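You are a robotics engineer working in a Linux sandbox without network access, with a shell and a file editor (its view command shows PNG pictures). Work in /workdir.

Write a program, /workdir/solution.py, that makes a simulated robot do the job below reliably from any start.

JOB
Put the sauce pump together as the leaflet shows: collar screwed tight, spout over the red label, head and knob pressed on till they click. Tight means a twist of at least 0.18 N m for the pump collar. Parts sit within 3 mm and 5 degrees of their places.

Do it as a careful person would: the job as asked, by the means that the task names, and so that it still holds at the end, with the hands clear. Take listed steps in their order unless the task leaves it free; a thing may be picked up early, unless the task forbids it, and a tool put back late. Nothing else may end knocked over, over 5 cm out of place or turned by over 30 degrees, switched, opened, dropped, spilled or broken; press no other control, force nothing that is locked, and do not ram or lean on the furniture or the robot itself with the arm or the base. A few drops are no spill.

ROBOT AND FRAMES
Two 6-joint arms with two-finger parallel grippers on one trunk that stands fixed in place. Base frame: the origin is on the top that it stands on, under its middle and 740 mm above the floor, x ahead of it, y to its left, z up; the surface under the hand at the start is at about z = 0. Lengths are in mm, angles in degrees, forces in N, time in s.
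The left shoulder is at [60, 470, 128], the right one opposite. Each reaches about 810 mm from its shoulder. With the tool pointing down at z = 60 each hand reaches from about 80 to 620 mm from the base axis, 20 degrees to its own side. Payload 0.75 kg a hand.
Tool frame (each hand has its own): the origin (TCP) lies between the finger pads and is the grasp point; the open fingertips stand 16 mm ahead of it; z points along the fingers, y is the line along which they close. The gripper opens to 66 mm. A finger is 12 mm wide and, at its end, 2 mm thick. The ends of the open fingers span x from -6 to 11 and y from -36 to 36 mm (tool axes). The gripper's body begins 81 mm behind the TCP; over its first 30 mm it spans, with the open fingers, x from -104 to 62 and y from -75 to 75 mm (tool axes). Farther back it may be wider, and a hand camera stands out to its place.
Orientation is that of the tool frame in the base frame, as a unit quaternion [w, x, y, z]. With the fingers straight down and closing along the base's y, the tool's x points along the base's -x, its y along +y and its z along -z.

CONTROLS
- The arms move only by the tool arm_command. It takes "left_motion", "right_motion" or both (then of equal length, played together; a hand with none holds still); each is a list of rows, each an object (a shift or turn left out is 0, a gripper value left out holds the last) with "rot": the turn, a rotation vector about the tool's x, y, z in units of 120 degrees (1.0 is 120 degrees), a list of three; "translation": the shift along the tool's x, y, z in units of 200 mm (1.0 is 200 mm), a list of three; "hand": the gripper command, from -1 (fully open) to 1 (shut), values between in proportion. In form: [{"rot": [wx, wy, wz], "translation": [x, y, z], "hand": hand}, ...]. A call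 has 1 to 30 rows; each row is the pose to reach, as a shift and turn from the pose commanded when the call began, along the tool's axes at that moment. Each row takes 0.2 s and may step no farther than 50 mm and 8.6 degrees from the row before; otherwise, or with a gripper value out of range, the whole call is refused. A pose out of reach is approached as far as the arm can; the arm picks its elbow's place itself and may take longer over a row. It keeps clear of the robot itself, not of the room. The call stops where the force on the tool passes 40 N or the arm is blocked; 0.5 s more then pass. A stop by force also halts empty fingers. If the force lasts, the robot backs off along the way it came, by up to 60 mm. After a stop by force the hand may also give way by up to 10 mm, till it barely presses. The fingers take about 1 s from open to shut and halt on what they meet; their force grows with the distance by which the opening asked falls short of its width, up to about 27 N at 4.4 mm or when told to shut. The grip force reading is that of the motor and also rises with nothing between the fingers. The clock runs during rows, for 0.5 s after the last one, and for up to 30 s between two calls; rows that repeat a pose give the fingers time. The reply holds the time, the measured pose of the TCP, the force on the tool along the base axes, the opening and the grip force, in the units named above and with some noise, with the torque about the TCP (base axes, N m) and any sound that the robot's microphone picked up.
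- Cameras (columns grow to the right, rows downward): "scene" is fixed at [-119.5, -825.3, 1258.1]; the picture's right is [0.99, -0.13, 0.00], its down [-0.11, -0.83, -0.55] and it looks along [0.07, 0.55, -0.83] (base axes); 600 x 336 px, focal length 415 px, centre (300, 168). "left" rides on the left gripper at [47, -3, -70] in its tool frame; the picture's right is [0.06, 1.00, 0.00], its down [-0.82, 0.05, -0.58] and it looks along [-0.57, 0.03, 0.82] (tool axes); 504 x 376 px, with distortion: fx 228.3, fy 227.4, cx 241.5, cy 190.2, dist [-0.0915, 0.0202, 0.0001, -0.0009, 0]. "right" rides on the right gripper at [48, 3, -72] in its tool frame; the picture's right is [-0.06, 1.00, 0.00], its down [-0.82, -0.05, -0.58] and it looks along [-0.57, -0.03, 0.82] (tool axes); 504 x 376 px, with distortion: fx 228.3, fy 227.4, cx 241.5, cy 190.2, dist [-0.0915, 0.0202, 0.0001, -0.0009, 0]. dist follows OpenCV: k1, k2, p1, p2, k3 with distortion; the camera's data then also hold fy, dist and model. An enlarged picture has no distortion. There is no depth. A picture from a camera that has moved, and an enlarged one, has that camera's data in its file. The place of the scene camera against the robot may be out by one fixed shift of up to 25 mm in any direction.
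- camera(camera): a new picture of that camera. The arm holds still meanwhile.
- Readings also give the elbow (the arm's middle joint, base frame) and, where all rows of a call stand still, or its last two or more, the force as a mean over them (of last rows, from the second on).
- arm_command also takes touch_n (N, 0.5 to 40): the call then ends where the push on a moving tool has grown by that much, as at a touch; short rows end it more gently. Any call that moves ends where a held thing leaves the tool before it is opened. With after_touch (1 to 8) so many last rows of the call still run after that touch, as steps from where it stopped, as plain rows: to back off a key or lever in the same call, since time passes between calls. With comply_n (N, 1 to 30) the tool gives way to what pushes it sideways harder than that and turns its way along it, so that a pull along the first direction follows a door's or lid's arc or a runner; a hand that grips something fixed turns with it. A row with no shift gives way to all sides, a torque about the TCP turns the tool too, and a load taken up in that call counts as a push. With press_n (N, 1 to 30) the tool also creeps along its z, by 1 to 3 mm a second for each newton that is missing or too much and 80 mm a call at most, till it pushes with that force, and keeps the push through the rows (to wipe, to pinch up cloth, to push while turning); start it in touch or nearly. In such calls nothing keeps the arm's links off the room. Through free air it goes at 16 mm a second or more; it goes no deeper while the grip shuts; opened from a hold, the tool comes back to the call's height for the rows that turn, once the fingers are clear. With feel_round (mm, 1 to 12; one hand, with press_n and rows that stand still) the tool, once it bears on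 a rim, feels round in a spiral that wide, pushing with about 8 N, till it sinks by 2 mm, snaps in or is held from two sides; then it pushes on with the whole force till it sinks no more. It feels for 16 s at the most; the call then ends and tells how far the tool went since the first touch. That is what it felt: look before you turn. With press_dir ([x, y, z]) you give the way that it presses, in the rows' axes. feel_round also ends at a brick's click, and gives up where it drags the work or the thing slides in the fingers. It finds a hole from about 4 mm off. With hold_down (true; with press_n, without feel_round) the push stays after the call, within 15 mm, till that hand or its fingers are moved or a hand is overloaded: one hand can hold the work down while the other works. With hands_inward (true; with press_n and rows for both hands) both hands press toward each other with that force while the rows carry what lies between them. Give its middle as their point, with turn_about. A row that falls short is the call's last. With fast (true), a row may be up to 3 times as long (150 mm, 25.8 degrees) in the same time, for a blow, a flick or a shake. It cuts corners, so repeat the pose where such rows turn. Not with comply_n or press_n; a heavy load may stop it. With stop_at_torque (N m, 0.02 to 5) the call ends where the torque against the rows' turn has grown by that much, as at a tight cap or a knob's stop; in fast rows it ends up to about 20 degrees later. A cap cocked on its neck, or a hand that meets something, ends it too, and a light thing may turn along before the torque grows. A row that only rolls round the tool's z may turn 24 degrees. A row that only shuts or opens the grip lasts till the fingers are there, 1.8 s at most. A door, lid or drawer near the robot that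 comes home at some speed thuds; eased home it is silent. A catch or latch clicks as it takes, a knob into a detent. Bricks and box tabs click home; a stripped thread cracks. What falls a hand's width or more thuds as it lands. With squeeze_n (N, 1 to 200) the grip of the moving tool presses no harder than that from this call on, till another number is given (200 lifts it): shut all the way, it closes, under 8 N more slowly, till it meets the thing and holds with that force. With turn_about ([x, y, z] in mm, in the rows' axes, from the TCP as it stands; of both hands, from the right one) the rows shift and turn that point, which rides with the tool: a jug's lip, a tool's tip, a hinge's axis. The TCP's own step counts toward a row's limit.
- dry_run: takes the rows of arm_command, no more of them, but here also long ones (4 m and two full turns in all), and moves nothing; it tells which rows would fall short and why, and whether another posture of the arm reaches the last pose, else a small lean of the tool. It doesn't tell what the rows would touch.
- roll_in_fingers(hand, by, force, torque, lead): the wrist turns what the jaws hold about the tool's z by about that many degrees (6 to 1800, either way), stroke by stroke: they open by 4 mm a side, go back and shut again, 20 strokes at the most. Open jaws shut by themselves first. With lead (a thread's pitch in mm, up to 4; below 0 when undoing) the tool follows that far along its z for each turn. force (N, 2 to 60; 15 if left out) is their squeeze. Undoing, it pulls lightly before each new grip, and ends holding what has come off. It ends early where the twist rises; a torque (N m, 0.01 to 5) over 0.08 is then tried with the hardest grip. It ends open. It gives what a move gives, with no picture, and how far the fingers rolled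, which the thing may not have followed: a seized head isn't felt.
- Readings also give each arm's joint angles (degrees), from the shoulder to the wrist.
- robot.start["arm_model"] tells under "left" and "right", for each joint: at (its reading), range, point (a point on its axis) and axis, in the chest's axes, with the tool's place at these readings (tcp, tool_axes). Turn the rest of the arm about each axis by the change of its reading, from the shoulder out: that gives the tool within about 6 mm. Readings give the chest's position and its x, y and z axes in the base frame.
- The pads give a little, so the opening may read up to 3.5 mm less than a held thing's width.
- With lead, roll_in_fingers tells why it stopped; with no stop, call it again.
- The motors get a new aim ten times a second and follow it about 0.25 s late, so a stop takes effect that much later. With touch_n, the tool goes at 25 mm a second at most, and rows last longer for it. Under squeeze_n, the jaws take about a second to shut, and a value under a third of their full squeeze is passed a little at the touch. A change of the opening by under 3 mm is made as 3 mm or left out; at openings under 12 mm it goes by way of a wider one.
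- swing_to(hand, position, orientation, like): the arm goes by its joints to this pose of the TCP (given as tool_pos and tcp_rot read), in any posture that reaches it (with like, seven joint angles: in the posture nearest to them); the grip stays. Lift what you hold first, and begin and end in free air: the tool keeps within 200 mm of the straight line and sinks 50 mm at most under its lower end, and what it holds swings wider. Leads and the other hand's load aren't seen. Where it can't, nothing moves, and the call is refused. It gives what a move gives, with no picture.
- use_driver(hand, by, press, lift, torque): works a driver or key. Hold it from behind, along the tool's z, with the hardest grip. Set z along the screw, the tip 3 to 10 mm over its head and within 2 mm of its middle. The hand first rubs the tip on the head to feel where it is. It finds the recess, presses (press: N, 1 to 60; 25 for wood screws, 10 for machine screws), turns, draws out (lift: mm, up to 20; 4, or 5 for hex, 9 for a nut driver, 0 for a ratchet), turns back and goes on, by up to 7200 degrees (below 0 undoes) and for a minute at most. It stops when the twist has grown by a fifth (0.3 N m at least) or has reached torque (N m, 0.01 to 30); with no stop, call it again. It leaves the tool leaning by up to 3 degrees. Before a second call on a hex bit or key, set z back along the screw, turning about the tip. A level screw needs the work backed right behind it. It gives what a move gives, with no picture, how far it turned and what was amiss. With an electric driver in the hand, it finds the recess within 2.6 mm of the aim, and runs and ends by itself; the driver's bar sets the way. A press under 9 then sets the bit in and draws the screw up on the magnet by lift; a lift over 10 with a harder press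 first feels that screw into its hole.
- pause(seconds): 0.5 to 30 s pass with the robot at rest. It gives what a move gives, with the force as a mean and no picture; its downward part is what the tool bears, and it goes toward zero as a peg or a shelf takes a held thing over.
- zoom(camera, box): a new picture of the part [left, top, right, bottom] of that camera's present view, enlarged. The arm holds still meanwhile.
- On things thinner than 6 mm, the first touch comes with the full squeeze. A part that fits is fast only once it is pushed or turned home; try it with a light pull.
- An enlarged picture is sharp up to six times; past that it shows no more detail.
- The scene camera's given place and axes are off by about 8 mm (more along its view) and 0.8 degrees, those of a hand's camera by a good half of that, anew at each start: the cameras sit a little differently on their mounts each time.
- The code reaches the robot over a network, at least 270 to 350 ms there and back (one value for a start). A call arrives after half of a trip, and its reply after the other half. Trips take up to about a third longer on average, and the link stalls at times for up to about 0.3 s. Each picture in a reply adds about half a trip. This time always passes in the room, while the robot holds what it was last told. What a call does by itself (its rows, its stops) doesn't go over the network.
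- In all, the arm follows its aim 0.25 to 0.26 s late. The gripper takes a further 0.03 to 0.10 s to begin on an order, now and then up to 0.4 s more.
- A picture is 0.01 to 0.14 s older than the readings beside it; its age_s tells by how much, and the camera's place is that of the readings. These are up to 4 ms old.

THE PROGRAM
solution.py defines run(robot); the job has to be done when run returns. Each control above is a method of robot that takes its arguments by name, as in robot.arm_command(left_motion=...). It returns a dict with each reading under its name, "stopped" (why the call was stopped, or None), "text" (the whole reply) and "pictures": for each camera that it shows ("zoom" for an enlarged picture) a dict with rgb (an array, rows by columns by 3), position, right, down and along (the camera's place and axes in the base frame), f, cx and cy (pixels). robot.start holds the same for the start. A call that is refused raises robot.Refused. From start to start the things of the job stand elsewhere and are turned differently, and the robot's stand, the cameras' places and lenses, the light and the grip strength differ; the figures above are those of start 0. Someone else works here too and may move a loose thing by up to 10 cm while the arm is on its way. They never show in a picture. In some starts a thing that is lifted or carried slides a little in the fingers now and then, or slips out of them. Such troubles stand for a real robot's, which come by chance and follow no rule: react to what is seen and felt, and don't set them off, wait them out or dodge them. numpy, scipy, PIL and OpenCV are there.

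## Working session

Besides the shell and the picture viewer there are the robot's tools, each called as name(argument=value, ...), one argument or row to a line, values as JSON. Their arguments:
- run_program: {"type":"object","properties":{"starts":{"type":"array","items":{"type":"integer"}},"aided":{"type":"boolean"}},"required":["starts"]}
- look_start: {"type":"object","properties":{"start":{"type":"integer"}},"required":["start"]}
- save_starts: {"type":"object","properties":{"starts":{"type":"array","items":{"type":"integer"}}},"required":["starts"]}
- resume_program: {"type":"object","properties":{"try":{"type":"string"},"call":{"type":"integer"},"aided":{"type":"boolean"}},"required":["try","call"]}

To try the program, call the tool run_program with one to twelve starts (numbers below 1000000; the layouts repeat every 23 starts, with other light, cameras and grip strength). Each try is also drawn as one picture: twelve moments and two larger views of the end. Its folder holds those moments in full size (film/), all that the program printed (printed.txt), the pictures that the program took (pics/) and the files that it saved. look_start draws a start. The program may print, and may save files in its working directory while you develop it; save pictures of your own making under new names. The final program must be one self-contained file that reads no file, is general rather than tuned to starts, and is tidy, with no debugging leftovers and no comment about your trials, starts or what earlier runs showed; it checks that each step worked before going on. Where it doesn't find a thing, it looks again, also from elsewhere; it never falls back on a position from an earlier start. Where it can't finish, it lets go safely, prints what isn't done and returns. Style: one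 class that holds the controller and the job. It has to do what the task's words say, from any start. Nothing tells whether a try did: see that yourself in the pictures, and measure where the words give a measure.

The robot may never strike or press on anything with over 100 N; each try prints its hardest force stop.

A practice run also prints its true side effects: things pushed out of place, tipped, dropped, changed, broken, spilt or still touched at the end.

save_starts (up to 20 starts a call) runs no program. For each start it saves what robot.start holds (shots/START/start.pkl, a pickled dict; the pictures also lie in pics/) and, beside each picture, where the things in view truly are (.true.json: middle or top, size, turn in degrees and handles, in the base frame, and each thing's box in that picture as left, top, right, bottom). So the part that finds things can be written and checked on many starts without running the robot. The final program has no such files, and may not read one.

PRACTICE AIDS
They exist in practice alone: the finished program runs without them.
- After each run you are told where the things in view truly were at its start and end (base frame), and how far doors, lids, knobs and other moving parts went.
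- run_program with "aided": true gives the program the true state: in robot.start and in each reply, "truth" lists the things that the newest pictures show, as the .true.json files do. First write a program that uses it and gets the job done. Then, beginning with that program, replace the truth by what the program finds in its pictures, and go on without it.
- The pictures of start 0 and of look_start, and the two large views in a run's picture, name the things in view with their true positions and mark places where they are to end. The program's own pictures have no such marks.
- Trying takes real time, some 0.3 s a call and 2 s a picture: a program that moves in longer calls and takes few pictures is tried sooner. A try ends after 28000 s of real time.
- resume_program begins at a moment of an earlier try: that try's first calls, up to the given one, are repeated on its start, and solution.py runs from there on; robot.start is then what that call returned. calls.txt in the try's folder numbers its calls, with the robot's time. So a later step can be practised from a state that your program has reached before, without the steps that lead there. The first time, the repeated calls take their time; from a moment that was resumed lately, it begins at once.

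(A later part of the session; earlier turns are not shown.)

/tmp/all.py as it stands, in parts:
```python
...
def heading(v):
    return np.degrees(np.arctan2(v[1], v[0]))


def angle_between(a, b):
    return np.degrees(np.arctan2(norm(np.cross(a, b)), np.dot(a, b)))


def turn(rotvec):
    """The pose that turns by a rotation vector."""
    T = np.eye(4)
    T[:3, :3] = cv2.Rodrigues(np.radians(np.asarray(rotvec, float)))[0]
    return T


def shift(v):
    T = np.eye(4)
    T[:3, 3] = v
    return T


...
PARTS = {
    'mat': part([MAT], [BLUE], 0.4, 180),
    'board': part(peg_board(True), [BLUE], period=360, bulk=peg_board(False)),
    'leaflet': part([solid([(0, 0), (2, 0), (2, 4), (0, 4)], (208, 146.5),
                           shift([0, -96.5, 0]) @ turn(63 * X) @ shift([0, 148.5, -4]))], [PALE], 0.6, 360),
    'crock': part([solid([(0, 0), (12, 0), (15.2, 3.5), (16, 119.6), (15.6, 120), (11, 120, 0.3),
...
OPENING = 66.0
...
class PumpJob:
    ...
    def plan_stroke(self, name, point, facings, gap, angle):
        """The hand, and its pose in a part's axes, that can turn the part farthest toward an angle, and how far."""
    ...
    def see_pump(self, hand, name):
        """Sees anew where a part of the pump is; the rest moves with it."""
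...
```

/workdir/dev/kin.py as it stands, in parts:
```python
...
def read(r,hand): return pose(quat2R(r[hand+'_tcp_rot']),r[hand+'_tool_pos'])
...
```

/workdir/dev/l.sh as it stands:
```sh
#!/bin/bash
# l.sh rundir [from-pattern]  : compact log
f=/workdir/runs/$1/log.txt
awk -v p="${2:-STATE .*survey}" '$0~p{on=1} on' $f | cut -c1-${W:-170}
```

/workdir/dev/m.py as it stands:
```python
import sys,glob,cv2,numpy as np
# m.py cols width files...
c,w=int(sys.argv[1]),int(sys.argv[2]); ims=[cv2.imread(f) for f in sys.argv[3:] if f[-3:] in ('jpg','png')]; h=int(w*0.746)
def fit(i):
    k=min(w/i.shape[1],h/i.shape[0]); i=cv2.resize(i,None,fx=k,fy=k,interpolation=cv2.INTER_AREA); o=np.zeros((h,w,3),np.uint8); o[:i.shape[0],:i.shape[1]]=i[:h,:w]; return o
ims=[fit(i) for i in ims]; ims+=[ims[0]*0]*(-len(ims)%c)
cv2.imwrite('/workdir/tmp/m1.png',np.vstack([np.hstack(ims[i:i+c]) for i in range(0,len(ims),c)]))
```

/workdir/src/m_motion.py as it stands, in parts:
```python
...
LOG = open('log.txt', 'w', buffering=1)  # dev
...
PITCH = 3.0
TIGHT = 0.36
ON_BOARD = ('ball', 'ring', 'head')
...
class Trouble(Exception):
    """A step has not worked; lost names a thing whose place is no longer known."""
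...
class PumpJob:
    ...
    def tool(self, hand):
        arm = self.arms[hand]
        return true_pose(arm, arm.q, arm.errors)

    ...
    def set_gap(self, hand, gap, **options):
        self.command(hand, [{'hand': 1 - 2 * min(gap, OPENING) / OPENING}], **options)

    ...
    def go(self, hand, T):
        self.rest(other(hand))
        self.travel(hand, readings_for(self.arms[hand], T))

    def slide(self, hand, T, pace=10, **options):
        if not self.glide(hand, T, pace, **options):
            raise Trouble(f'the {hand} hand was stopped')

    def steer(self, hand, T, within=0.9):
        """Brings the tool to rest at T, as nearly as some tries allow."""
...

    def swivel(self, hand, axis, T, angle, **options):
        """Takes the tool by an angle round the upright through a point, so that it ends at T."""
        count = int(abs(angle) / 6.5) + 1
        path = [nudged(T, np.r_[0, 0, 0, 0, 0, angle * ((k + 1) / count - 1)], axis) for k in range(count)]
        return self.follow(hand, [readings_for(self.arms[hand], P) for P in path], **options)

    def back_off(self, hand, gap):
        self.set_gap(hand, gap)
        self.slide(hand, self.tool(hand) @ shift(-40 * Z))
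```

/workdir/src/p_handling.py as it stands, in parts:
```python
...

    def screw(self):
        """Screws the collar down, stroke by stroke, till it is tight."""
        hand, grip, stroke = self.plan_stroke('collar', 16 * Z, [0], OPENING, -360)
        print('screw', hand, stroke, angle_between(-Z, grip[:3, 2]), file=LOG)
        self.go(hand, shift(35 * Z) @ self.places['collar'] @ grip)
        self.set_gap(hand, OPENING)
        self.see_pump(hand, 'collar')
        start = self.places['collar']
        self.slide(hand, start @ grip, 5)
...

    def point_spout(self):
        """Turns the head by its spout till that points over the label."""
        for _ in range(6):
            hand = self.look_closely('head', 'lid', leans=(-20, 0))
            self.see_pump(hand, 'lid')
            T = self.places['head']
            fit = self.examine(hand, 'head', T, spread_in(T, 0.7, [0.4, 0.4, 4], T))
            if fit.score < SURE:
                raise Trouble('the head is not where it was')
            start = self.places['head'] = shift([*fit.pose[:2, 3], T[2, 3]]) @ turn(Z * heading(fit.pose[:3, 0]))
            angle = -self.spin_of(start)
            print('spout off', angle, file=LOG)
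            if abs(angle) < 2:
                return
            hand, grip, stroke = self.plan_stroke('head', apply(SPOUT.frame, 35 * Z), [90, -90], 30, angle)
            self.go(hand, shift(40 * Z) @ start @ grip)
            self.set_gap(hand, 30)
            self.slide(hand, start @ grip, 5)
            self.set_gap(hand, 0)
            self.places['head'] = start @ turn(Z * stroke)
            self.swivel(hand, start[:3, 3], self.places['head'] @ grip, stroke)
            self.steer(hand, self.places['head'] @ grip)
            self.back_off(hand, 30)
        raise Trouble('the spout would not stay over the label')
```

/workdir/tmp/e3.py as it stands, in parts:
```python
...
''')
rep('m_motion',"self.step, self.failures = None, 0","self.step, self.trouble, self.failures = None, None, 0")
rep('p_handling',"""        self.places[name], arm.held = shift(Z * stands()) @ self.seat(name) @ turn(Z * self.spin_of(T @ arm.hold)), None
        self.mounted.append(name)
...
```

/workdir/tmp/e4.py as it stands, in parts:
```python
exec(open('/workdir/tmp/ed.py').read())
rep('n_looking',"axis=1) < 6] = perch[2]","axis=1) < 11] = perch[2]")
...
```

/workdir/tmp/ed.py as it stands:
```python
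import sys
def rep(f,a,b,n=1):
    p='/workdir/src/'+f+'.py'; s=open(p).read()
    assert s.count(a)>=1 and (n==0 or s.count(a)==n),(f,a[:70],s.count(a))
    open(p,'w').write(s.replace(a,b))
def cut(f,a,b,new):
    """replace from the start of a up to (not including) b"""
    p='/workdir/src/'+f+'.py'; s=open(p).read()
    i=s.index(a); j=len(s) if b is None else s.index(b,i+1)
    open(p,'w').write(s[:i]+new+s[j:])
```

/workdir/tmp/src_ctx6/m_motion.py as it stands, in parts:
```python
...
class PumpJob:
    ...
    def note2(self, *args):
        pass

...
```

```bash
cd /workdir; python3 - <<'E'
exec(open('/workdir/tmp/ed.py').read())
cut('p_handling','    def screw(self):','    def point_spout','''    def twist(self, hand, start, grip, angles, enough, **options):
        """Turns the held collar through these angles till it resists enough; tells whether it did.

        The hand presses on it meanwhile, so that the crock does not turn along."""
        most = 0
        for last, angle, limit in zip([0, *angles], angles, np.broadcast_to(enough, len(angles))):
            T = start @ shift(Z * (angle * PITCH / 360 - 12)) @ turn(Z * angle) @ grip
            free = self.swivel(hand, start[:3, 3], T, angle - last, 3, touching=True, **options)
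            most = max(most, self.reply[hand + '_wrist_torque'][2])
            self.note2(hand, T, f'a{angle:.0f}')
            if not free or most > limit:
                return True
        return False

    def screw(self):
        """Screws the collar down, stroke by stroke, till it is seated, and then in small steps till it is tight."""
        hand, grip, stroke = self.plan_stroke('collar', 16 * Z, [0], OPENING, -360)
        print('screw', hand, stroke, angle_between(-Z, grip[:3, 2]), file=LOG)
        self.go(hand, shift(35 * Z) @ self.places['collar'] @ grip)
        self.set_gap(hand, OPENING)
        self.see_pump(hand, 'collar')
        start, seated = self.places['collar'], False
        self.slide(hand, start @ grip, 5)
        for _ in range(int(-1500 / stroke) + 6):
            self.steer(hand, start @ grip, 1.2)
            self.set_gap(hand, 0)
            if seated:
                angles = np.arange(-3, max(stroke, -60) - 1, -3)
                if self.twist(hand, start, grip, angles, TIGHT + angles / 300):
                    return self.back_off(hand, OPENING)
                seated = False
            else:
                angles = np.linspace(0, stroke, int(-stroke / 80) + 2)[1:]
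                seated = self.twist(hand, start, grip, angles, 0.28, stop_at_torque=0.2)
            self.set_gap(hand, OPENING)
            angle = (heading(self.tool(hand)[:3, 1]) - heading((start @ grip)[:3, 1]) - 20) % -360 + 20
            start[2, 3] = max(start[2, 3] + angle * PITCH / 360, PARTS['collar'].seat)
            self.swivel(hand, start[:3, 3], start @ grip, -angle)
        self.back_off(hand, OPENING)
        raise Trouble('the collar does not come tight')

''')
rep('m_motion','''    def swivel(self, hand, axis, T, angle, **options):
        """Takes the tool by an angle round the upright through a point, so that it ends at T."""
        count = int(abs(angle) / 6.5) + 1''','''    def swivel(self, hand, axis, T, angle, pace=6.5, **options):
        """Takes the tool by an angle, pace degrees a row, round the upright through a point, so that it ends at T."""
        count = int(abs(angle) / (pace + 0.1)) + 1''')
rep('m_motion','TIGHT = 0.36','''# The twist that the wrist is to read, its own friction included; less will do the longer the fingers slip.
TIGHT = 0.53''')
E
grep -E "^look|TROUBLE|fit .* spring (left|right)" runs/039_start86/log.txt | cut -c1-150 | awk '/^look/{printf "%s%s ", $2 $3 $4 $5,""; next} /TROUBLE/{print "\n"$0; next} {split($5,a,"/"); if (a[2]>0.27) print "\n"$0}' | head -70
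```

```text
  fit 139 spring left 0.35/0.35 832 moved [ 0.1  0.1 -0.4  0.   0.   1. ] tilt 90.0 vs truth [-0.1  1.4 -1.2] 90

  fit 141 spring left 0.35/0.35 929 moved [-1.7  1.2 -0.4  0.   0.   0.5] tilt 90.0 vs truth [-0.2  1.5 -1.2] 90

  fit 147 spring left 0.30/0.30 875 moved [ 3.7  6.7 -2.  -5.3 -1.1 -6.6] tilt 89.7 vs truth [ 1.3  0.  -0.4] 90

  fit 149 spring left 0.37/0.37 902 moved [-1.2  1.1 -0.1  0.   0.  -1.1] tilt 90.0 vs truth [ 0.   1.6 -0.9] 90
[180.20.0.]left [140.-300.0.] [240.-260.0.] [60.60.0.]left [140.-60.0.]left [120.200.0.]left 
  fit 192 spring left 0.39/0.39 684 moved [-0.4  2.4  0.1  0.   0.   1.1] tilt 90.0 vs truth [-0.5  2.1 -0.6] 90

  fit 197 spring left 0.40/0.40 718 moved [ 0.3 -1.  -0.  -0.  -0.  -0.5] tilt 90.0 vs truth [-0.2  1.2 -0.8] 90

  fit 199 spring left 0.36/0.36 698 moved [-1.3  1.4  0.1 -0.  -0.  -0.3] tilt 90.0 vs truth [-0.1  1.5 -0.7] 90
[100.-260.0.] [320.360.0.]left [0.-20.0.] [280.60.0.]left 
TROUBLE the lid is not home 

  fit 421 spring left 0.37/0.37 810 moved [-0.5 -0.9 -0.2  0.   0.   2.4] tilt 90.0 vs truth [-0.1  1.2 -1. ] 90

  fit 423 spring left 0.34/0.34 862 moved [-0.3  0.2 -0.1  0.   0.   2.1] tilt 89.9 vs truth [ 1.3  0.2 -0.9] 90

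  fit 429 spring left 0.35/0.35 876 moved [  0.3   4.4  -0.5  -0.1  -0.  -10.2] tilt 88.8 vs truth [-0.3  0.9 -0.6] 90

  fit 431 spring left 0.36/0.36 867 moved [-1.7  1.4 -0.3  0.   0.   1.1] tilt 90.0 vs truth [-0.1  1.2 -1.1] 90
[140.-300.0.] [100.-100.0.] [120.40.0.]right [240.-260.0.] [220.-40.0.]right [60.180.0.] 
  fit 466 spring right 0.44/0.44 864 moved [-0.9 -2.9  0.3  0.1  0.1  5.4] tilt 90.1 vs truth [ 0.7 -0.  -0.5] 90

  fit 473 spring left 0.38/0.38 724 moved [ 0.7  0.1  0.4 -0.1 -0.1 -0.5] tilt 90.0 vs truth [ 1.5  0.3 -0.3] 90

  fit 475 spring left 0.37/0.37 698 moved [-0.8  2.   0.1 -0.   0.  -0.4] tilt 90.0 vs truth [ 0.1  1.5 -0.7] 90
[80.-140.0.] [100.-320.0.] [320.360.0.]left [20.0.0.]left 
TROUBLE the spring is nowhere to be seen 

  fit 535 spring left 0.34/0.34 903 moved [-0.3  1.5  0.4 -0.1 -0.1  1.6] tilt 90.1 vs truth [ 0.7  1.4 -0.4] 90

  fit 537 spring left 0.34/0.34 911 moved [-1.4  1.9  0.3 -0.1 -0.1  0.2] tilt 89.9 vs truth [ 0.8  1.8 -0.5] 90

  fit 543 spring left 0.34/0.34 700 moved [ 1.5  8.9  0.  -0.  -0.  -7.8] tilt 86.1 vs truth [-0.8  2.   1.3] 90

  fit 545 spring left 0.38/0.38 686 moved [ 0.6  0.9  0.2 -0.  -0.  -2.3] tilt 90.0 vs truth [ 1.2  0.4 -0.6] 90
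[140.-300.0.] [100.-100.0.] [120.40.0.]left [240.-260.0.] [180.-60.0.]right [60.180.0.] 
  fit 586 spring left 0.33/0.29 621 moved [-2.   0.6 -0.1  0.   0.   0.4] tilt 89.9 vs truth [-1.1  0.5 -0.9] 90
[60.-140.0.] [320.360.0.]left [100.-320.0.] [280.60.0.]left 
TROUBLE the spring is nowhere to be seen 

  fit 650 spring left 0.34/0.34 816 moved [-0.2 -0.9 -0.3 -0.   0.   2.7] tilt 90.0 vs truth [ 0.1  1.1 -1.1] 90

  fit 652 spring left 0.33/0.33 925 moved [-1.1  1.9 -0.3  0.   0.   1. ] tilt 90.1 vs truth [ 0.   1.  -1.1] 90

  fit 658 spring left 0.34/0.34 719 moved [  2.4   4.9  -0.   -0.   -0.  -10.7] tilt 87.8 vs truth [1.3 1.3 0.4] 90

  fit 660 spring left 0.38/0.38 685 moved [-1.8  0.6  0.  -0.  -0.  -0.8] tilt 90.0 vs truth [-0.3  1.1 -0.8] 90
[140.-300.0.] [100.-100.0.] [120.40.0.]right [240.-260.0.] [220.-40.0.]right [60.180.0.] 
  fit 698 spring left 0.38/0.38 602 moved [-1.5  3.2  0.1  0.   0.  -0.6] tilt 90.0 vs truth [ 0.5  0.6 -0.6] 90

  fit 705 spring left 0.40/0.40 743 moved [-0.7 -0.5  0.2 -0.  -0.  -0.5] tilt 90.0 vs truth [-0.3  0.2 -0.5] 90

  fit 707 spring left 0.38/0.38 729 moved [-1.4  1.3  0.2 -0.   0.   1.1] tilt 90.0 vs truth [-0.3  0.3 -0.6] 90
[80.-140.0.] [100.-320.0.] [320.360.0.]left [20.0.0.]right 
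TROUBLE the spring is nowhere to be seen 

  fit 776 spring left 0.36/0.36 827 moved [ 0.6  0.2 -0.1  0.   0.   1. ] tilt 90.0 vs truth [ 0.5  1.5 -0.9] 90

  fit 778 spring left 0.35/0.35 878 moved [-0.2  0.4 -0.1  0.   0.   1.5] tilt 89.9 vs truth [ 1.6  0.1 -0.9] 90

  fit 784 spring left 0.32/0.32 879 moved [-3.1  5.1 -3.2  1.6  2.3  6.7] tilt 90.1 vs truth [-0.6  0.2 -0.6] 90

  fit 786 spring left 0.35/0.35 892 moved [ 0.1  2.9  0.3  0.   0.  -1.8] tilt 89.9 vs truth [ 0.2  0.7 -0.5] 90
[140.-300.0.] [100.-100.0.] [120.40.0.]right [240.-260.0.] [180.-60.0.]right [60.180.0.] 
  fit 822 spring right 0.47/0.47 841 moved [-1.6 -0.1 -0.  -0.   0.   1.4] tilt 90.0 vs truth [-0.2  1.2 -0.8] 90
```

```bash
cd /workdir && cat src/d_vision.py
```

```text
# ---------------------------------------------------------------- pictures

BINS = 8


def make_view(picture, pose):
    """A picture without distortion, taken from that pose (x right, y down, z along)."""
    rgb, f, cx, cy = picture['rgb'], picture['f'], picture['cx'], picture['cy']
    if 'dist' in picture:
        lens = np.array([[f, 0, cx], [0, picture['fy'], cy], [0, 0, 1]])
        rgb = cv2.undistort(rgb, lens, np.array(picture['dist']), None,
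                            np.array([[f, 0, cx], [0, f, cy], [0, 0, 1]]))
    smooth = cv2.GaussianBlur(rgb.astype(np.float32), (0, 0), 1.0)
    slopes = np.dstack([cv2.Scharr(smooth, -1, 1, 0), cv2.Scharr(smooth, -1, 0, 1)]) / 32
    steepness = norm(slopes, axis=2)
    return SimpleNamespace(rgb=rgb, pose=pose, f=f, centre=np.array([cx, cy]) - 0.5, slopes=slopes.astype(np.float16),
                           size=np.array(rgb.shape[1::-1]), maps={}, nearness={}, screens=[], steepness=steepness,
                           grain=max(0.5, np.percentile(steepness, 40)))


def project(view, points):
    local = apply(inv(view.pose), points)
    return view.centre + view.f * local[..., :2] / np.maximum(local[..., 2:], 1)


def in_frame(view, pixels, margin=3):
    return ((pixels > margin) & (pixels < view.size - 1 - margin)).all(-1)


def sight(view, pixels):
    """The directions in which these pixels look."""
    flat = (np.asarray(pixels, float) - view.centre) / view.f
    return np.concatenate([flat, np.ones_like(flat[..., :1])], -1) @ view.pose[:3, :3].T


def on_level(view, pixels, height):
    rays = sight(view, pixels)
    return view.pose[:3, 3] + rays * (height - view.pose[2, 3]) / rays[..., 2:]


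def sample(image, pixels):
    pixels = pixels.astype(np.float32)
    return cv2.remap(image, pixels[..., 0], pixels[..., 1], cv2.INTER_LINEAR,
                     borderMode=cv2.BORDER_REPLICATE)


def edge_strength(view, slopes, normals):
    """From 0 to 1: how clearly these colour slopes show an edge with these normals."""
    across = slopes[..., :3] * normals[..., :1] + slopes[..., 3:] * normals[..., 1:]
    across = np.einsum('...i,...i', across, across)
    whole = np.einsum('...i,...i', slopes, slopes) + 1e-6
    return across / (across + np.float32(2.5 * view.grain) ** 2) * (across / whole) ** 3, across


def edge_maps(view, reach, dense=False):
    """For each of some directions, from 0 to 255: how near a pixel lies to such edges, or how dense they are."""
    key = reach | 1, dense
    if 'edges' not in view.maps:
        angles = np.arange(BINS) * np.pi / BINS
        normals = np.c_[np.cos(angles), np.sin(angles)].astype(np.float32)
        slopes = view.slopes.astype(np.float32)
        view.maps['edges'] = [(255 * edge_strength(view, slopes, n)[0]).astype(np.uint8) for n in normals]
    if key not in view.nearness:
        patch = np.ones((reach | 1, reach | 1), np.uint8)
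        view.nearness[key] = np.array([cv2.blur(m if dense else cv2.dilate(cv2.blur(m, (3, 3)), patch), patch.shape)
                                       for m in view.maps['edges']])
    return view.nearness[key]


def unhidden(view, points, screens):
    """Which of these points lie in the picture and behind none of the (shape, pose) screens."""
    eye = view.pose[:3, 3]
    keep = in_frame(view, project(view, points)) & ((points - eye) @ view.pose[:3, 2] > 10)
    for shape, T in screens:
        for piece in shape:
            keep[keep] = ~hidden(piece, apply(inv(T), points[keep]), apply(inv(T), eye))
    return keep


def edges_seen(view, shape, T, pitch=5):
    """The edge points of a shape at pose T that the view shows, about pitch pixels apart."""
    eye = view.pose[:3, 3]
    spacing = pitch * norm(T[:3, 3] - eye) / view.f
    rows = np.vstack([piece_edges(piece, apply(inv(T), eye), spacing) for piece in shape])
    points = apply(T, rows[:, :3])
    keep = unhidden(view, points, [(shape, T)] + view.screens)
    rows, points = rows[keep], points[keep]
    pixels = project(view, points)
    along = project(view, points + 0.05 * rows[:, 3:6] @ T[:3, :3].T) - pixels
    along /= norm(along, axis=1, keepdims=True) + 1e-12
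    moves = [np.tile(axis, (len(points), 1)) for axis in np.eye(3)]
    moves += [np.radians(np.cross(axis, points - T[:3, 3])) for axis in np.eye(3)]
    motion = np.stack([(project(view, points + 0.01 * m) - pixels) * 100 for m in moves], -1)
    return SimpleNamespace(pixels=pixels, along=along, normals=along[:, ::-1] * [1, -1],
                           weights=rows[:, 6], motion=motion, points=points)


def draw_from(edges, count, rng):
    """Some of the edge points, drawn by their weights, with their shares and the bins of their directions."""
    sizes = np.abs(edges.weights)
    pick = np.searchsorted(np.cumsum(sizes), (rng.permutation(count) + 0.5) * sizes.sum() / count)
    signs = np.sign(edges.weights[pick])
    bins = np.round(np.arctan2(*edges.normals[pick].T[::-1]) * BINS / np.pi).astype(int) % BINS
    return pick, signs / max(1, (signs > 0).sum()), bins


def search_pose(view, shape, T, spread):
    """The pose near T whose edges lie best on the picture's; spread's columns are likely steps."""
    edges = edges_seen(view, shape, T)
    if len(edges.pixels) < 12:
        return T
    rng = np.random.default_rng(0)
    pick, weights, bins = draw_from(edges, 160, rng)
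    pixels = edges.pixels[pick]
    motion = (edges.motion[pick] @ spread).reshape(2 * len(pick), -1)
    _, sizes, ways = np.linalg.svd(motion / np.sqrt(len(pick)), full_matrices=False)
    motion = (motion @ ways.T).astype(np.float32)
    reach = 2
    while np.prod(np.maximum(1, 3 * sizes / reach)) > 5000:
        reach *= 2
    guesses = rng.normal(size=(5000, len(sizes))) * 1.2
    for reach in [reach >> k for k in range(reach.bit_length())] + [1]:
        at = pixels + 0.5 + (guesses.astype(np.float32) @ motion.T).reshape(len(guesses), -1, 2)
        at = np.clip(at, 0, view.size - 1).astype(np.int32)
        scores = edge_maps(view, reach)[bins, at[..., 1], at[..., 0]] @ weights / 255
        best = guesses[np.argsort(0.008 * (guesses ** 2).sum(1) - scores)[:80]]
        scatter = np.minimum(0.6, 0.4 * reach / (sizes + 1e-6))
        guesses = np.vstack([best, np.repeat(best, 25, 0) + rng.normal(size=(2000, len(sizes))) * scatter])
    return nudged(T, spread @ ways.T @ guesses[0])


def match_edges(view, edges, reach):
    """How far off, in pixels, the picture shows each edge point, and how clearly."""
    steps = np.arange(-2 * reach - 1, 2 * reach + 2) / 2
    across = edges.pixels[:, None] + steps[:, None] * edges.normals[:, None]
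    spots = [across + k * edges.along[:, None] for k in (-2, 0, 2)]
    slopes = np.dstack([sum(sample(part, s) for s in spots) / 3
                        for part in (view.slopes[..., :3].astype(np.float32), view.slopes[..., 3:].astype(np.float32))])
    strength, power = edge_strength(view, slopes, edges.normals[:, None])
    size = np.sqrt(power)
    peak = (size[:, 1:-1] >= size[:, :-2]) & (size[:, 1:-1] > size[:, 2:])
    worth = peak * strength[:, 1:-1] * size[:, 1:-1] ** 0.3 * np.exp(-(steps[1:-1] / reach) ** 2)
    row, k = np.arange(len(size)), worth.argmax(1) + 1
    left, middle, right = size[row, k - 1], size[row, k], size[row, k + 1]
    fine = np.clip((right - left) / np.maximum(2 * (2 * middle - left - right), 1e-6), -0.5, 0.5)
    return steps[k] + fine / 2, strength[row, k] * (worth.max(1) > 0)


def refine_pose(views, shape, T, spread, guess=None, reaches=(4, 3, 2, 2)):
    """Pulls the shape's edges on to those of the views. T and spread tell what was known before.

    The fit holds the pose, the share of the edges that was seen, and the pose's covariance."""
    pose = T if guess is None else guess
    state = np.linalg.lstsq(spread, gap_between(T, pose), rcond=None)[0]
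    fit = SimpleNamespace(pose=pose, seen=0.0, count=0, cover=spread @ spread.T)
    for reach in reaches:
        found = [(edges, *match_edges(view, edges, reach)) for view in views
                 for edges in [edges_seen(view, shape, fit.pose)] if len(edges.pixels)]
        if sum(len(offs) for _, offs, _ in found) < 12:
            return fit
        slope = np.vstack([np.einsum('ni,nij->nj', e.normals, e.motion) for e, _, _ in found]) @ spread
        weights = np.concatenate([e.weights for e, _, _ in found])
        offs, clear = (np.concatenate([f[k] for f in found]) for k in (1, 2))
        step = np.zeros(len(state))
        for scale in (reach, reach / 2, reach / 3, reach / 3):
            trust = np.maximum(weights, 0) * clear / (1 + ((offs - slope @ step) / scale) ** 2) ** 2 / 4
            normal = slope.T @ (slope * trust[:, None]) + np.eye(len(state))
            step = np.linalg.solve(normal, slope.T @ (trust * offs) - state)
        state = state + step
        near = np.exp(-((offs - slope @ step) / 1.5) ** 2)
        fit = SimpleNamespace(pose=nudged(fit.pose, spread @ step), count=len(offs),
                              seen=clear * near @ weights / max(1, weights[weights > 0].sum()),
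                              cover=spread @ inv(normal) @ spread.T)
    return fit


def fit_pose(view, shape, T, spread):
    guess = search_pose(view, shape, T, spread)
    if norm(gap_between(T, guess)) > 6:
        guess = search_pose(view, shape, guess, 0.4 * spread)
    return refine_pose([view], shape, T, spread, guess)


def grounded(fit, correction=np.eye(4)):
    """The pose, level on the table, that looks most like a fit; correction is that of its camera's pose."""
    eye, T = (correction @ fit.view.pose)[:3, 3], correction @ fit.pose
    foot = eye + (T[:3, 3] - eye) * eye[2] / (eye[2] - T[2, 3])
    return shift(foot) @ turn(Z * heading(T[:3, 0]))


def spread_of(shifts, turns, lever=(0, 0, 0)):
    """Independent likely steps along and about the base axes, of a point that far from the pivot."""
    sizes = np.r_[np.broadcast_to(shifts, 3), np.broadcast_to(turns, 3)]
    steps = np.eye(6)
    steps[:3, 3:] = np.radians(np.cross(np.eye(3), lever)).T
    return (steps * sizes)[:, sizes > 0]


def spread_in(frame, shifts, turns, T):
    """Likely steps of a part at T along the axes of a frame, and about them."""
    return np.kron(np.eye(2), frame[:3, :3]) @ spread_of(shifts, turns, apply(inv(frame), T[:3, 3]))


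def colours_of(view):
    """The colour class of each pixel."""
    if 'colours' not in view.maps:
        r, g, b = cv2.split(cv2.blur(view.rgb, (3, 3)).astype(np.float32) + 6)
        tests = {BLUE: (b > 1.55 * r) & (b > 1.2 * g), RED: (r > 1.8 * g) & (r > 1.8 * b),
                 YELLOW: (g > 1.7 * b) & (r > 1.7 * b), BLACK: r + g + b < 280}
        view.maps['colours'] = np.select(list(tests.values()), list(tests), PALE).astype(np.uint8)
    return view.maps['colours']


def texture_of(view, point):
    """Which pixels show fine detail, as on a coil or a mirror ball, at the scale of things at that point."""
    if 'texture' not in view.maps:
        scale = view.f / norm(point - view.pose[:3, 3])
        grey = np.log(view.rgb.mean(2, dtype=np.float32) + 30)
        fine = np.abs(cv2.GaussianBlur(grey, (0, 0), 0.6 * scale) - cv2.GaussianBlur(grey, (0, 0), 1.5 * scale))
        view.maps['texture'] = cv2.GaussianBlur(fine, (0, 0), scale) > 0.025
    return view.maps['texture']


def cells_of(view, points):
    """Rows and columns of the pixels that show these points, or of the nearest at the border."""
    at = np.clip(project(view, points) + 0.5, 0, view.size - 1).astype(np.int32)
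    return at[..., 1], at[..., 0]


def explain(view, clouds, grain):
    """Marks the outlines of these clouds of points as known, and maps how far a pixel is from any edge.

    grain is the size of a pixel on the table."""
    known = np.zeros(view.size[::-1], np.uint8)
    for points in clouds:
        ahead = points[(points - view.pose[:3, 3]) @ view.pose[:3, 2] > 20]
        if len(ahead) > 2:
            cv2.fillConvexPoly(known, cv2.convexHull(np.round(project(view, ahead)).astype(np.int32)), 1)
    view.unknown = cv2.dilate(known, np.ones((5, 5), np.uint8)) == 0
    busy = cv2.medianBlur(((view.steepness > 4 * view.grain) & view.unknown).astype(np.uint8), 3)
    view.calm = cv2.distanceTransform(1 - busy, cv2.DIST_L2, 3) * grain


def looks_like(view, part, points):
    """From 0 to 1: whether enough of these points on a part (last axis but one) have its colours and texture."""
    cells = cells_of(view, points)
    match = np.minimum(1, np.isin(np.arange(PALE + 1), part.colours)[colours_of(view)[cells]].mean(-1) / part.share)
    if part.shiny:
        match *= np.minimum(1, texture_of(view, points.reshape(-1, 3).mean(0))[cells].mean(-1) / 0.8) ** 2
    return match


def body_points(view, part, T):
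    """Points inside a part's main piece at pose T that nothing else hides."""
    points = apply(T, part.inside)
    return points[unhidden(view, points, view.screens)]


def distinct(scores, points, apart, count):
    """The indices of the best scores whose points lie that far from those of all better ones."""
    chosen = []
    for k in np.argsort(np.negative(scores)):
        if len(chosen) < count and all(norm(points[k] - points[j]) > apart for j in chosen):
            chosen.append(k)
    return chosen


def scan(view, part, T, offsets, step, twist):
    """The scores and poses with which a part shows best, shifted from T by about one of the offsets.

    The offsets lie step apart; the part may also be turned by up to twist about the vertical.
    Edges that belong to known things count less, and so do those where edges are everywhere."""
    edges = edges_seen(view, part.shape, T)
    inner = body_points(view, part, T)
    if len(edges.pixels) < 12 or len(inner) < 8:
        return []
    rng = np.random.default_rng(0)
    pick, weights, bins = draw_from(edges, 96, rng)
    middle = apply(T, part.middle)
    points = edges.points[pick]
    swirl = np.radians(np.cross(Z, points - middle))

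    def rate(moves, count, reach):
        shifts = moves[:, None, :3] + moves[:, None, 3:] * swirl[:count]
        cells = cells_of(view, points[:count] + shifts)
        near, dense = (edge_maps(view, *kind)[(bins[:count], *cells)] / 255 for kind in ([reach], [21, True]))
        scores = ((near - dense) * (0.5 + 0.5 * view.unknown[cells])) @ np.maximum(weights[:count], -1.0 * (reach < 3))
        body = inner[:count // 2] + moves[:, None, :3]
        return (scores + 0.2 * part.shiny * view.unknown[cells_of(view, body)].mean(1)) * looks_like(view, part, body)

    reach = int(1.2 * step * view.f / norm(middle - view.pose[:3, 3]))
    coarse = np.c_[offsets, np.zeros(len(offsets))]
    coarse = coarse[np.argsort(-rate(coarse, 24, reach))[:200]]
    scores = rate(coarse, 96, reach)
    guesses = []
    for k in distinct(scores, coarse, 4 * step, 1 + 2 * part.shiny):
        moves = coarse[np.argsort(-scores)[:12]] if not guesses else coarse[[k] * 6]
        for copies, scatter, reach, keep in ((50, 0.6, 2, 6), (40, 0.2, 1, 1)):
            moves = np.repeat(moves, copies, 0)
            moves += rng.normal(size=moves.shape) * [step, step, 0, twist] * scatter
            fine = rate(moves, 96, reach)
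            moves = moves[np.argsort(-fine)[:keep]]
        guesses.append((fine.max(), nudged(T, np.r_[moves[0, :3], 0, 0, moves[0, 3]], middle)))
    return guesses
```

```bash
cd /workdir && cat > tmp/st1.py <<'E'
import re,glob,collections,numpy as np,sys
rows=collections.defaultdict(list)
for f in sorted(glob.glob('/workdir/runs/03[4-9]_*/log.txt')):
    done=set(); held=False
    for l in open(f):
        m=re.match(r'STATE \d+_(\w+)',l)
        if m: done.add(m.group(1)); held=False
        if l.startswith('gap '): held=True
        if l.startswith('TROUBLE'): held=False
        m=re.match(r'  fit (\d+) (\w+) (\w+) (\S+)/(\S+) (\d+) moved .* tilt (\S+) vs truth \[(.*)\] (\S+)',l)
        if not m or held or m.group(2) in done or m.group(2) in('board','crock'): continue
        e=np.array(m.group(8).split(),float); tilt=float(m.group(7)); tt=float(m.group(9))
        dt=min(abs(tilt-tt),abs(180-tilt-tt))
        kind='T' if np.linalg.norm(e)<12 and dt<20 else 'near' if np.linalg.norm(e[:2])<45 else 'F'
        rows[m.group(2),'scene' if m.group(3)=='scene' else 'hand',kind,'lying' if tilt>45 else 'up'].append((float(m.group(5)),f.split('/')[-2],m.group(1)))
for k in sorted(rows):
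    v=sorted(rows[k]); b=np.array([x[0] for x in v])
    print(*k,len(b),np.percentile(b,[0,5,25,50,75,95,100]).round(2), [x for x in v[-2:] if x[0]>.3] if k[2]!='T' else '')
E
python3 tmp/st1.py; ls runs/039_start86/fits | grep -E "^0(147|149|197|466)" ; ls runs/039_start99/fits | wc -l
```

```text
ball hand F up 40 [0.   0.   0.07 0.15 0.28 0.35 0.38] [(0.37, '039_start95', '149'), (0.38, '038_start95', '142')]
ball hand T up 106 [0.37 0.46 0.54 0.59 0.63 0.7  0.74] 
ball hand near up 11 [0.35 0.4  0.48 0.52 0.56 0.68 0.7 ] [(0.67, '039_start104', '229'), (0.7, '039_start104', '227')]
ball scene F up 142 [0.   0.   0.   0.15 0.27 0.43 0.54] [(0.5, '039_start96', '114'), (0.54, '039_start100', '142')]
ball scene T up 32 [0.   0.   0.55 0.62 0.66 0.71 0.72] 
ball scene near up 2 [0.51 0.51 0.52 0.52 0.53 0.54 0.54] [(0.51, '039_start104', '111'), (0.54, '034_start48', '310')]
collar hand F lying 25 [0.05 0.08 0.12 0.15 0.38 0.54 0.58] [(0.54, '039_start104', '994'), (0.58, '039_start104', '836')]
collar hand F up 12 [0.   0.   0.01 0.04 0.11 0.2  0.27] []
collar hand T up 75 [0.39 0.62 0.68 0.71 0.75 0.78 0.85] 
collar scene F lying 31 [0.   0.   0.05 0.15 0.3  0.37 0.41] [(0.4, '039_start104', '878'), (0.41, '039_start104', '761')]
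collar scene F up 45 [0.   0.   0.06 0.13 0.16 0.2  0.23] []
collar scene T up 39 [0.27 0.32 0.61 0.73 0.81 0.84 0.86] 
cylinder hand T lying 2 [0.81 0.81 0.82 0.82 0.83 0.84 0.84] 
cylinder hand T up 71 [0.65 0.68 0.74 0.78 0.83 0.88 0.89] 
cylinder scene F lying 19 [0.07 0.12 0.29 0.31 0.32 0.36 0.42] [(0.35, '039_start97', '103'), (0.42, '034_start51', '101')]
cylinder scene F up 1 [0.31 0.31 0.31 0.31 0.31 0.31 0.31] [(0.31, '034_start69', '106')]
cylinder scene T lying 1 [0.83 0.83 0.83 0.83 0.83 0.83 0.83] 
cylinder scene T up 34 [0.5  0.72 0.77 0.79 0.81 0.84 0.92] 
cylinder scene near lying 5 [0.33 0.34 0.39 0.41 0.43 0.5  0.52] [(0.43, '035_start56', '236'), (0.52, '039_start92', '112')]
cylinder scene near up 3 [0.8  0.8  0.8  0.81 0.82 0.82 0.82] [(0.81, '038_start86', '104'), (0.82, '035_start63', '116')]
head hand T lying 71 [0.29 0.58 0.66 0.69 0.73 0.77 0.79] 
head hand T up 14 [0.29 0.3  0.35 0.45 0.72 0.76 0.8 ] 
head scene F lying 7 [0.05 0.06 0.08 0.17 0.26 0.39 0.41] [(0.36, '035_start71', '103'), (0.41, '035_start71', '105')]
head scene F up 9 [0.15 0.16 0.21 0.31 0.34 0.37 0.37] [(0.36, '035_start57', '102'), (0.37, '035_start71', '102')]
head scene T lying 30 [0.42 0.47 0.66 0.7  0.74 0.79 0.81] 
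head scene T up 12 [0.49 0.6  0.72 0.76 0.79 0.84 0.88] 
head scene near lying 2 [0.1 0.1 0.1 0.1 0.1 0.1 0.1] []
head scene near up 2 [0.39 0.39 0.4  0.4  0.41 0.42 0.42] [(0.39, '039_start94', '104'), (0.42, '035_start71', '99')]
knob hand F up 3 [0. 0. 0. 0. 0. 0. 0.] []
knob hand T up 67 [0.64 0.7  0.76 0.8  0.88 0.92 0.94] 
knob scene F up 1 [0. 0. 0. 0. 0. 0. 0.] []
knob scene T up 42 [0.08 0.36 0.72 0.78 0.81 0.88 0.89] 
lid hand T up 93 [0.66 0.68 0.72 0.75 0.77 0.79 0.81] 
lid scene T up 39 [0.65 0.73 0.78 0.81 0.83 0.85 0.86] 
piston hand F lying 168 [0.   0.07 0.12 0.16 0.21 0.29 0.52] [(0.49, '034_start48', '914'), (0.52, '034_start48', '1036')]
piston hand F up 41 [0.   0.06 0.08 0.14 0.21 0.26 0.44] [(0.44, '038_start89', '126')]
piston hand T lying 19 [0.53 0.53 0.55 0.62 0.66 0.71 0.71] 
piston hand T up 78 [0.53 0.56 0.61 0.7  0.72 0.82 0.84] 
piston hand near lying 12 [0.1  0.12 0.14 0.18 0.2  0.36 0.46] [(0.46, '035_start72', '696')]
piston hand near up 3 [0.   0.02 0.1  0.21 0.23 0.25 0.25] []
piston scene F lying 78 [0.   0.12 0.16 0.19 0.26 0.38 0.42] [(0.4, '035_start63', '120'), (0.42, '034_start48', '1081')]
piston scene F up 2 [0.3  0.3  0.3  0.31 0.32 0.32 0.32] [(0.32, '035_start66', '108')]
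piston scene T lying 4 [0.23 0.23 0.25 0.3  0.4  0.53 0.56] 
piston scene T up 31 [0.66 0.7  0.78 0.8  0.82 0.84 0.85] 
piston scene near lying 7 [0.28 0.35 0.54 0.59 0.61 0.63 0.63] [(0.62, '039_start100', '412'), (0.63, '039_start100', '446')]
piston scene near up 1 [0.79 0.79 0.79 0.79 0.79 0.79 0.79] [(0.79, '038_start79', '100')]
ring hand F up 2 [0. 0. 0. 0. 0. 0. 0.] []
ring hand T up 73 [0.58 0.63 0.74 0.8  0.83 0.89 0.92] 
ring scene T up 38 [0.7  0.75 0.82 0.85 0.86 0.9  0.91] 
spring hand F lying 7 [0.02 0.03 0.06 0.06 0.1  0.13 0.14] []
spring hand F up 13 [0.06 0.07 0.07 0.11 0.22 0.36 0.38] [(0.35, '039_start92', '434'), (0.38, '039_start99', '644')]
spring hand T lying 148 [0.   0.32 0.35 0.38 0.42 0.49 0.59] 
spring hand T up 97 [0.13 0.45 0.49 0.53 0.6  0.67 0.81] 
spring hand near lying 36 [0.01 0.05 0.12 0.22 0.26 0.28 0.29] []
spring hand near up 51 [0.07 0.08 0.11 0.14 0.18 0.31 0.44] [(0.35, '039_start99', '516'), (0.44, '034_start53', '172')]
spring scene F lying 122 [0.   0.   0.04 0.08 0.15 0.28 0.43] [(0.35, '039_start105', '116'), (0.43, '038_start90', '105')]
spring scene F up 28 [0.   0.01 0.04 0.06 0.08 0.12 0.16] []
spring scene T lying 37 [0.22 0.27 0.35 0.41 0.44 0.5  0.53] 
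spring scene T up 25 [0.49 0.49 0.54 0.57 0.61 0.64 0.67] 
spring scene near lying 31 [0.05 0.06 0.1  0.37 0.42 0.51 0.53] [(0.52, '034_start48', '103'), (0.53, '035_start71', '108')]
spring scene near up 12 [0.08 0.08 0.1  0.12 0.14 0.19 0.2 ] []
0147_049_spring.jpg
0147_049_spring.pkl
0149_050_spring.jpg
0149_050_spring.pkl
0197_056_spring.jpg
0197_056_spring.pkl
0466_108_spring.jpg
0466_108_spring.pkl
514
```

```bash
cd /workdir && python3 dev/m.py 2 700 runs/039_start86/fits/0147_049_spring.jpg runs/039_start86/fits/0149_050_spring.jpg runs/039_start86/fits/0197_056_spring.jpg runs/039_start86/fits/0466_108_spring.jpg; grep -n "def coil" -A22 src/b_shapes.py; grep -n "def coil_edges" -A32 src/b_shapes.py
```

```text
40:def coil(radius, wire, pitch, length):
41-    """A spring of nine turns. Its edges are its wire's and its outline; any just beyond count against it."""
42-    outer = radius + wire
43-    profile = [(0, 0), (outer, 0), (outer, length), (0, length)]
44-    outline = solid([(0, wire), (outer, wire, 1), (outer, length - wire, 1), (0, length - wire)])
45-    beyond = solid([(0, -6), (outer + 0.5, -6), (outer + 2.5, -4), (outer + 2.5, length + 4),
46-                    (outer + 0.5, length + 6), (0, length + 6)])
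47-
48-    def drawn(eye, spacing):
49-        turns = np.linspace(-4.5, 4.5, int(18 * np.pi * radius / max(2 * spacing, 1.5)))
50-        heights = length / 2 + np.clip(turns * pitch, wire - length / 2, length / 2 - wire)
51-        points = np.c_[radius * np.cos(2 * np.pi * turns), radius * np.sin(2 * np.pi * turns), heights]
52-        side = np.cross(np.gradient(points, axis=0), points - eye)
53-        side *= wire / norm(side, axis=1, keepdims=True)
54-        sideways = norm(unit(eye - Z * length / 2)[:2]) ** 2
55-        weight = np.where(points[:, :2] @ eye[:2] > 0, 1, 0.5) * sideways
56-        return np.vstack([curve_rows(points + way * side, weight) for way in (-1, 1)]
57-                         + [piece_edges(piece, eye, spacing) * np.r_[np.ones(6), worth]
58-                            for piece, worth in ((outline, 1 - 0.6 * sideways), (beyond, -0.6))])
59-    return solid(profile, drawn=drawn)
60-
61-
62-def mirror_ball(radius):
```

View /workdir/tmp/m1.png

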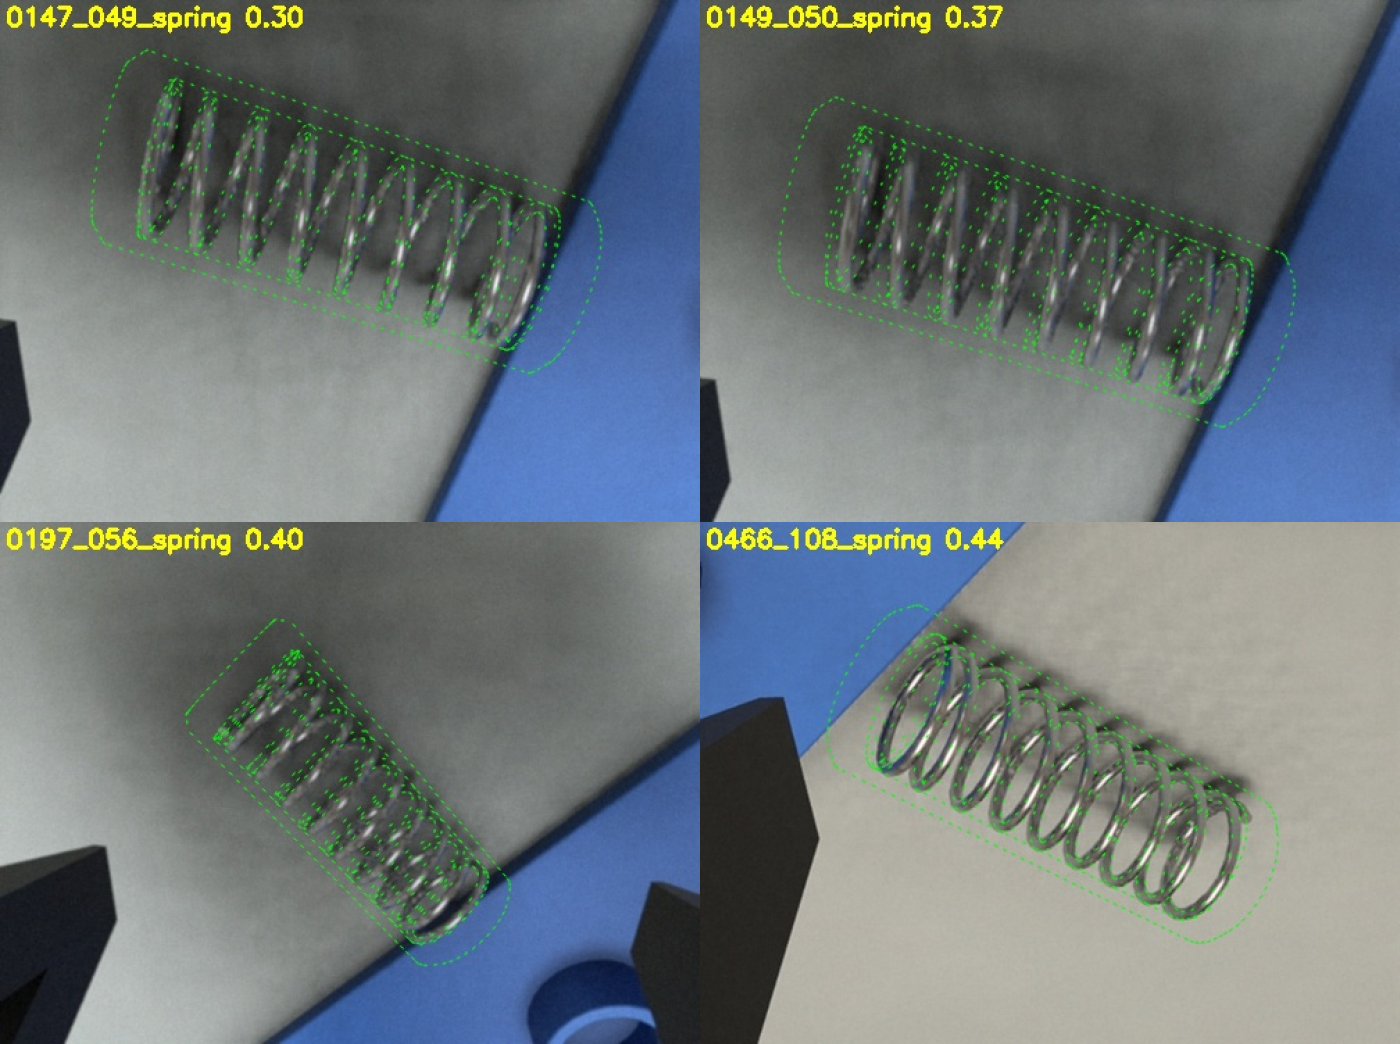

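```bash
cd /workdir && W=165 dev/l.sh 039_start97 "^grip lid" | head -64
```

```text
grip lid right (0, 21, 0) 64 0.96 
  fit 178 lid right 0.74/0.74 244 moved [ 1.6 -1.5 -1.2 -0.1 -0.1 -0.1] tilt 0.2 vs truth [ 0.7 -3.1 -1.3] 0
  fit 180 lid right 0.72/0.72 279 moved [ 0.9 -0.3 -0.4 -0.1 -0.3  0.1] tilt 0.1 vs truth [ 1.5 -3.4 -1.8] 0
  steer right 2 [1.1]
  steer right 1.5 [2.1, 2.0, 1.1]
at grip [-0.28 -1.1  -0.13 -0.14 -0.03 -0.02]
gap 43.4 44 32.9
  fit 187 lid right 0.65/0.65 303 moved [-0.1 -0.4 -0.4  0.2 -0.2 -0.3] tilt 0.8 vs truth [ 0.7 -2.9 -2. ] 1
  fit 190 lid right 0.68/0.68 305 moved [-0.1 -0.  -0.   0.   0.1  0. ] tilt 0.4 vs truth [0.3 0.3 0. ] 0
  fit 191 crock right 0.70/0.00 64 moved [ 1.3 -0.9 -0.4 -0.1  0.  -0. ] tilt 0.1 vs truth [ 0.9 -0.7 -0.4] 0
  fit 194 lid right 0.66/0.66 305 moved [0. 0. 0. 0. 0. 0.] tilt 0.2 vs truth [-0.7 -0.1 -0. ] 0
  steer right 0.9 [3.1, 1.0, 1.0, 0.7]
  fit 199 lid right 0.68/0.68 305 moved [ 0.  0. -0. -0. -0. -0.] tilt 0.2 vs truth [-1.  -0.4 -0.1] 0
  steer right 1.2 [0.4]
  st h5 201 lag [ 0.1  1.5  1.1  0.4 -0.1  0.2] F [1.0, 3.1, -1.7] M [-0.07, 0.02, -0.02] gap 43.4  []
  st h-1 205 lag [-1.1  1.2  3.8  0.3  0.   0.2] F [-0.1, 2.8, 1.9] M [-0.31, 0.0, -0.08] gap 43.4  []
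  st h-4 206 lag [-1.1  1.1  6.8  0.6 -0.1  0.2] F [-0.6, -2.5, 1.7] M [-0.03, 0.02, -0.04] gap 43.4  []
  fit 207 lid right 0.63/0.63 305 moved [ 0.   0.   0.   1.4 -0.9 -0.1] tilt 2.2 vs truth [-1.1  0.6  0.3] 2
TROUBLE the lid would not go in 
cpu 141 mem 463
STATE 208_trouble call 208
  fit 213 lid right 0.66/0.66 305 moved [-0.  -0.1  0.   0.1 -0.   0. ] tilt 0.1 vs truth [ 0.2  0.  -0.4] 0
  fit 214 crock right 0.74/0.00 87 moved [-0.8  0.6 -0.8 -0.2  0.3  0.4] tilt 0.4 vs truth [ 0.2 -0.1 -0.8] 0
  fit 217 lid right 0.67/0.67 305 moved [-0.   0.   0.  -0.1 -0.   0. ] tilt 0.2 vs truth [-0.9 -0.  -0.6] 0
  steer right 0.9 [3.5, 1.8, 1.3, 0.5]
  fit 222 lid right 0.69/0.69 305 moved [-0.  0. -0. -0. -0.  0.] tilt 0.1 vs truth [-1.1 -0.  -0. ] 0
  steer right 1.2 [1.7, 1.9, 1.8, 0.7]
  st h5 227 lag [-0.2  0.3  1.8 -0.  -0.   0.1] F [-0.3, 1.9, -1.5] M [-0.08, 0.07, 0.02] gap 43.4  []
  st h-1 229 lag [-0.5  0.4  4.   0.3 -0.1 -0. ] F [1.4, 5.7, 1.6] M [-0.2, 0.09, -0.06] gap 43.4  []
  st h-4 230 lag [-0.5  0.3  7.   0.4 -0.2 -0. ] F [0.9, 4.4, 4.7] M [-0.22, 0.14, 0.0] gap 43.4  []
  fit 231 lid right 0.66/0.66 303 moved [ 0.1  0.1  0.   1.6 -0.9 -0.3] tilt 2.3 vs truth [-0.8  0.7 -0.5] 2
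TROUBLE the lid would not go in 
cpu 143 mem 463
STATE 232_trouble call 232
  fit 237 lid right 0.71/0.71 303 moved [-0.  -0.1  0.   0.1  0.   0. ] tilt 0.2 vs truth [-0.5  0.6  0. ] 0
  fit 238 crock right 0.72/0.00 87 moved [-0.2 -0.8 -0.5 -0.1  0.1 -0.5] tilt 0.1 vs truth [ 0.4 -0.7 -0.5] 0
  fit 241 lid right 0.68/0.68 303 moved [-0.   0.   0.  -0.1 -0.  -0. ] tilt 0.2 vs truth [-0.6  0.2 -1. ] 0
  steer right 0.9 [4.1, 1.7, 1.8, 0.8]
  fit 246 lid right 0.70/0.70 303 moved [ 0.  0. -0. -0. -0. -0.] tilt 0.2 vs truth [-1.  -0.   0.2] 0
  steer right 1.2 [0.8]
  st h5 248 lag [-0.8 -0.2  0.  -0.1  0.  -0.1] F [-0.8, -1.7, -5.0] M [0.15, -0.01, -0.02] gap 43.4  []
  st h-1 249 lag [-0.7 -0.2  1.2  0.1  0.3  0.1] F [-0.4, -0.6, -4.9] M [0.17, -0.05, -0.07] gap 43.4  []
  st h-4 250 lag [-0.8 -0.   3.9  0.4  0.1 -0.1] F [2.3, 7.0, 1.1] M [-0.23, 0.0, -0.01] gap 43.4  []
  fit 251 lid right 0.69/0.69 303 moved [ 0.  -0.   0.  -0.3  0.   0.1] tilt 0.1 vs truth [-1.4  0.5 -0.6] 0
  fit 259 crock right 0.76/0.76 57 moved [-1.5  0.8  0.1  0.1 -0.   0.3] tilt 0.1 vs truth [-1.   0.2  0.1] 0
  fit 260 lid right 0.73/0.73 451 moved [ 0.4 -0.   0.2  0.  -0.  -0.2] tilt 0.0 vs truth [-1.6  0.1 -0.3] 0
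inspect lid [ 0.4 -0.   0.2] 0.0
cpu 146 mem 463
STATE 260_lid call 260
  TRUE lid ([189.0, -9.0, 127.0], [112.0, 141.0], 61.0, 0)
  TRUE crock ([188.0, -9.0, 60.0], [0.0, 120.0], 61.0, 0)
grip cylinder left (15, 127, 0) 59 0.87 
  fit 268 cylinder left 0.79/0.79 197 moved [ 0.2  0.1 -0.  -0.4  0.1 -0.1] tilt 0.5 vs truth [-1.2  0.3 -0. ] 0
  fit 270 cylinder left 0.76/0.76 210 moved [-0.   0.3  0.2 -0.   0.  -0. ] tilt 0.5 vs truth [-1.3  0.6  0.2] 0
  steer left 2 [0.8]
  steer left 1.5 [0.5]
at grip [0.4  0.18 0.21 0.09 0.03 0.05]
gap 37.8 39 33.3
  fit 275 cylinder left 0.71/0.71 159 moved [-1.  -0.1 -0.1 -0.1  0.7 -0.1] tilt 0.9 vs truth [-2.  -0.4  0.1] 0
  fit 280 cylinder left 0.80/0.80 180 moved [-0.8  0.8  0.1  0.7  0.7  0.2] tilt 1.0 vs truth [ 0.7  2.1 -0.4] 1
  fit 281 lid left 0.77/0.77 154 moved [ 1.5  1.9  0.4 -0.   0.1 -0.1] tilt 0.1 vs truth [-0.5  2.  -0.1] 0
  fit 284 cylinder left 0.78/0.78 180 moved [-0.  0.  0. -0.  0.  0.] tilt 0.3 vs truth [ 0.7  2.2 -0.5] 0
  steer left 0.9 [1.1, 3.2, 0.8]
  fit 288 cylinder left 0.79/0.79 180 moved [ 0. -0.  0. -0. -0.  0.] tilt 0.1 vs truth [ 0.4  2.  -0.3] 1
```

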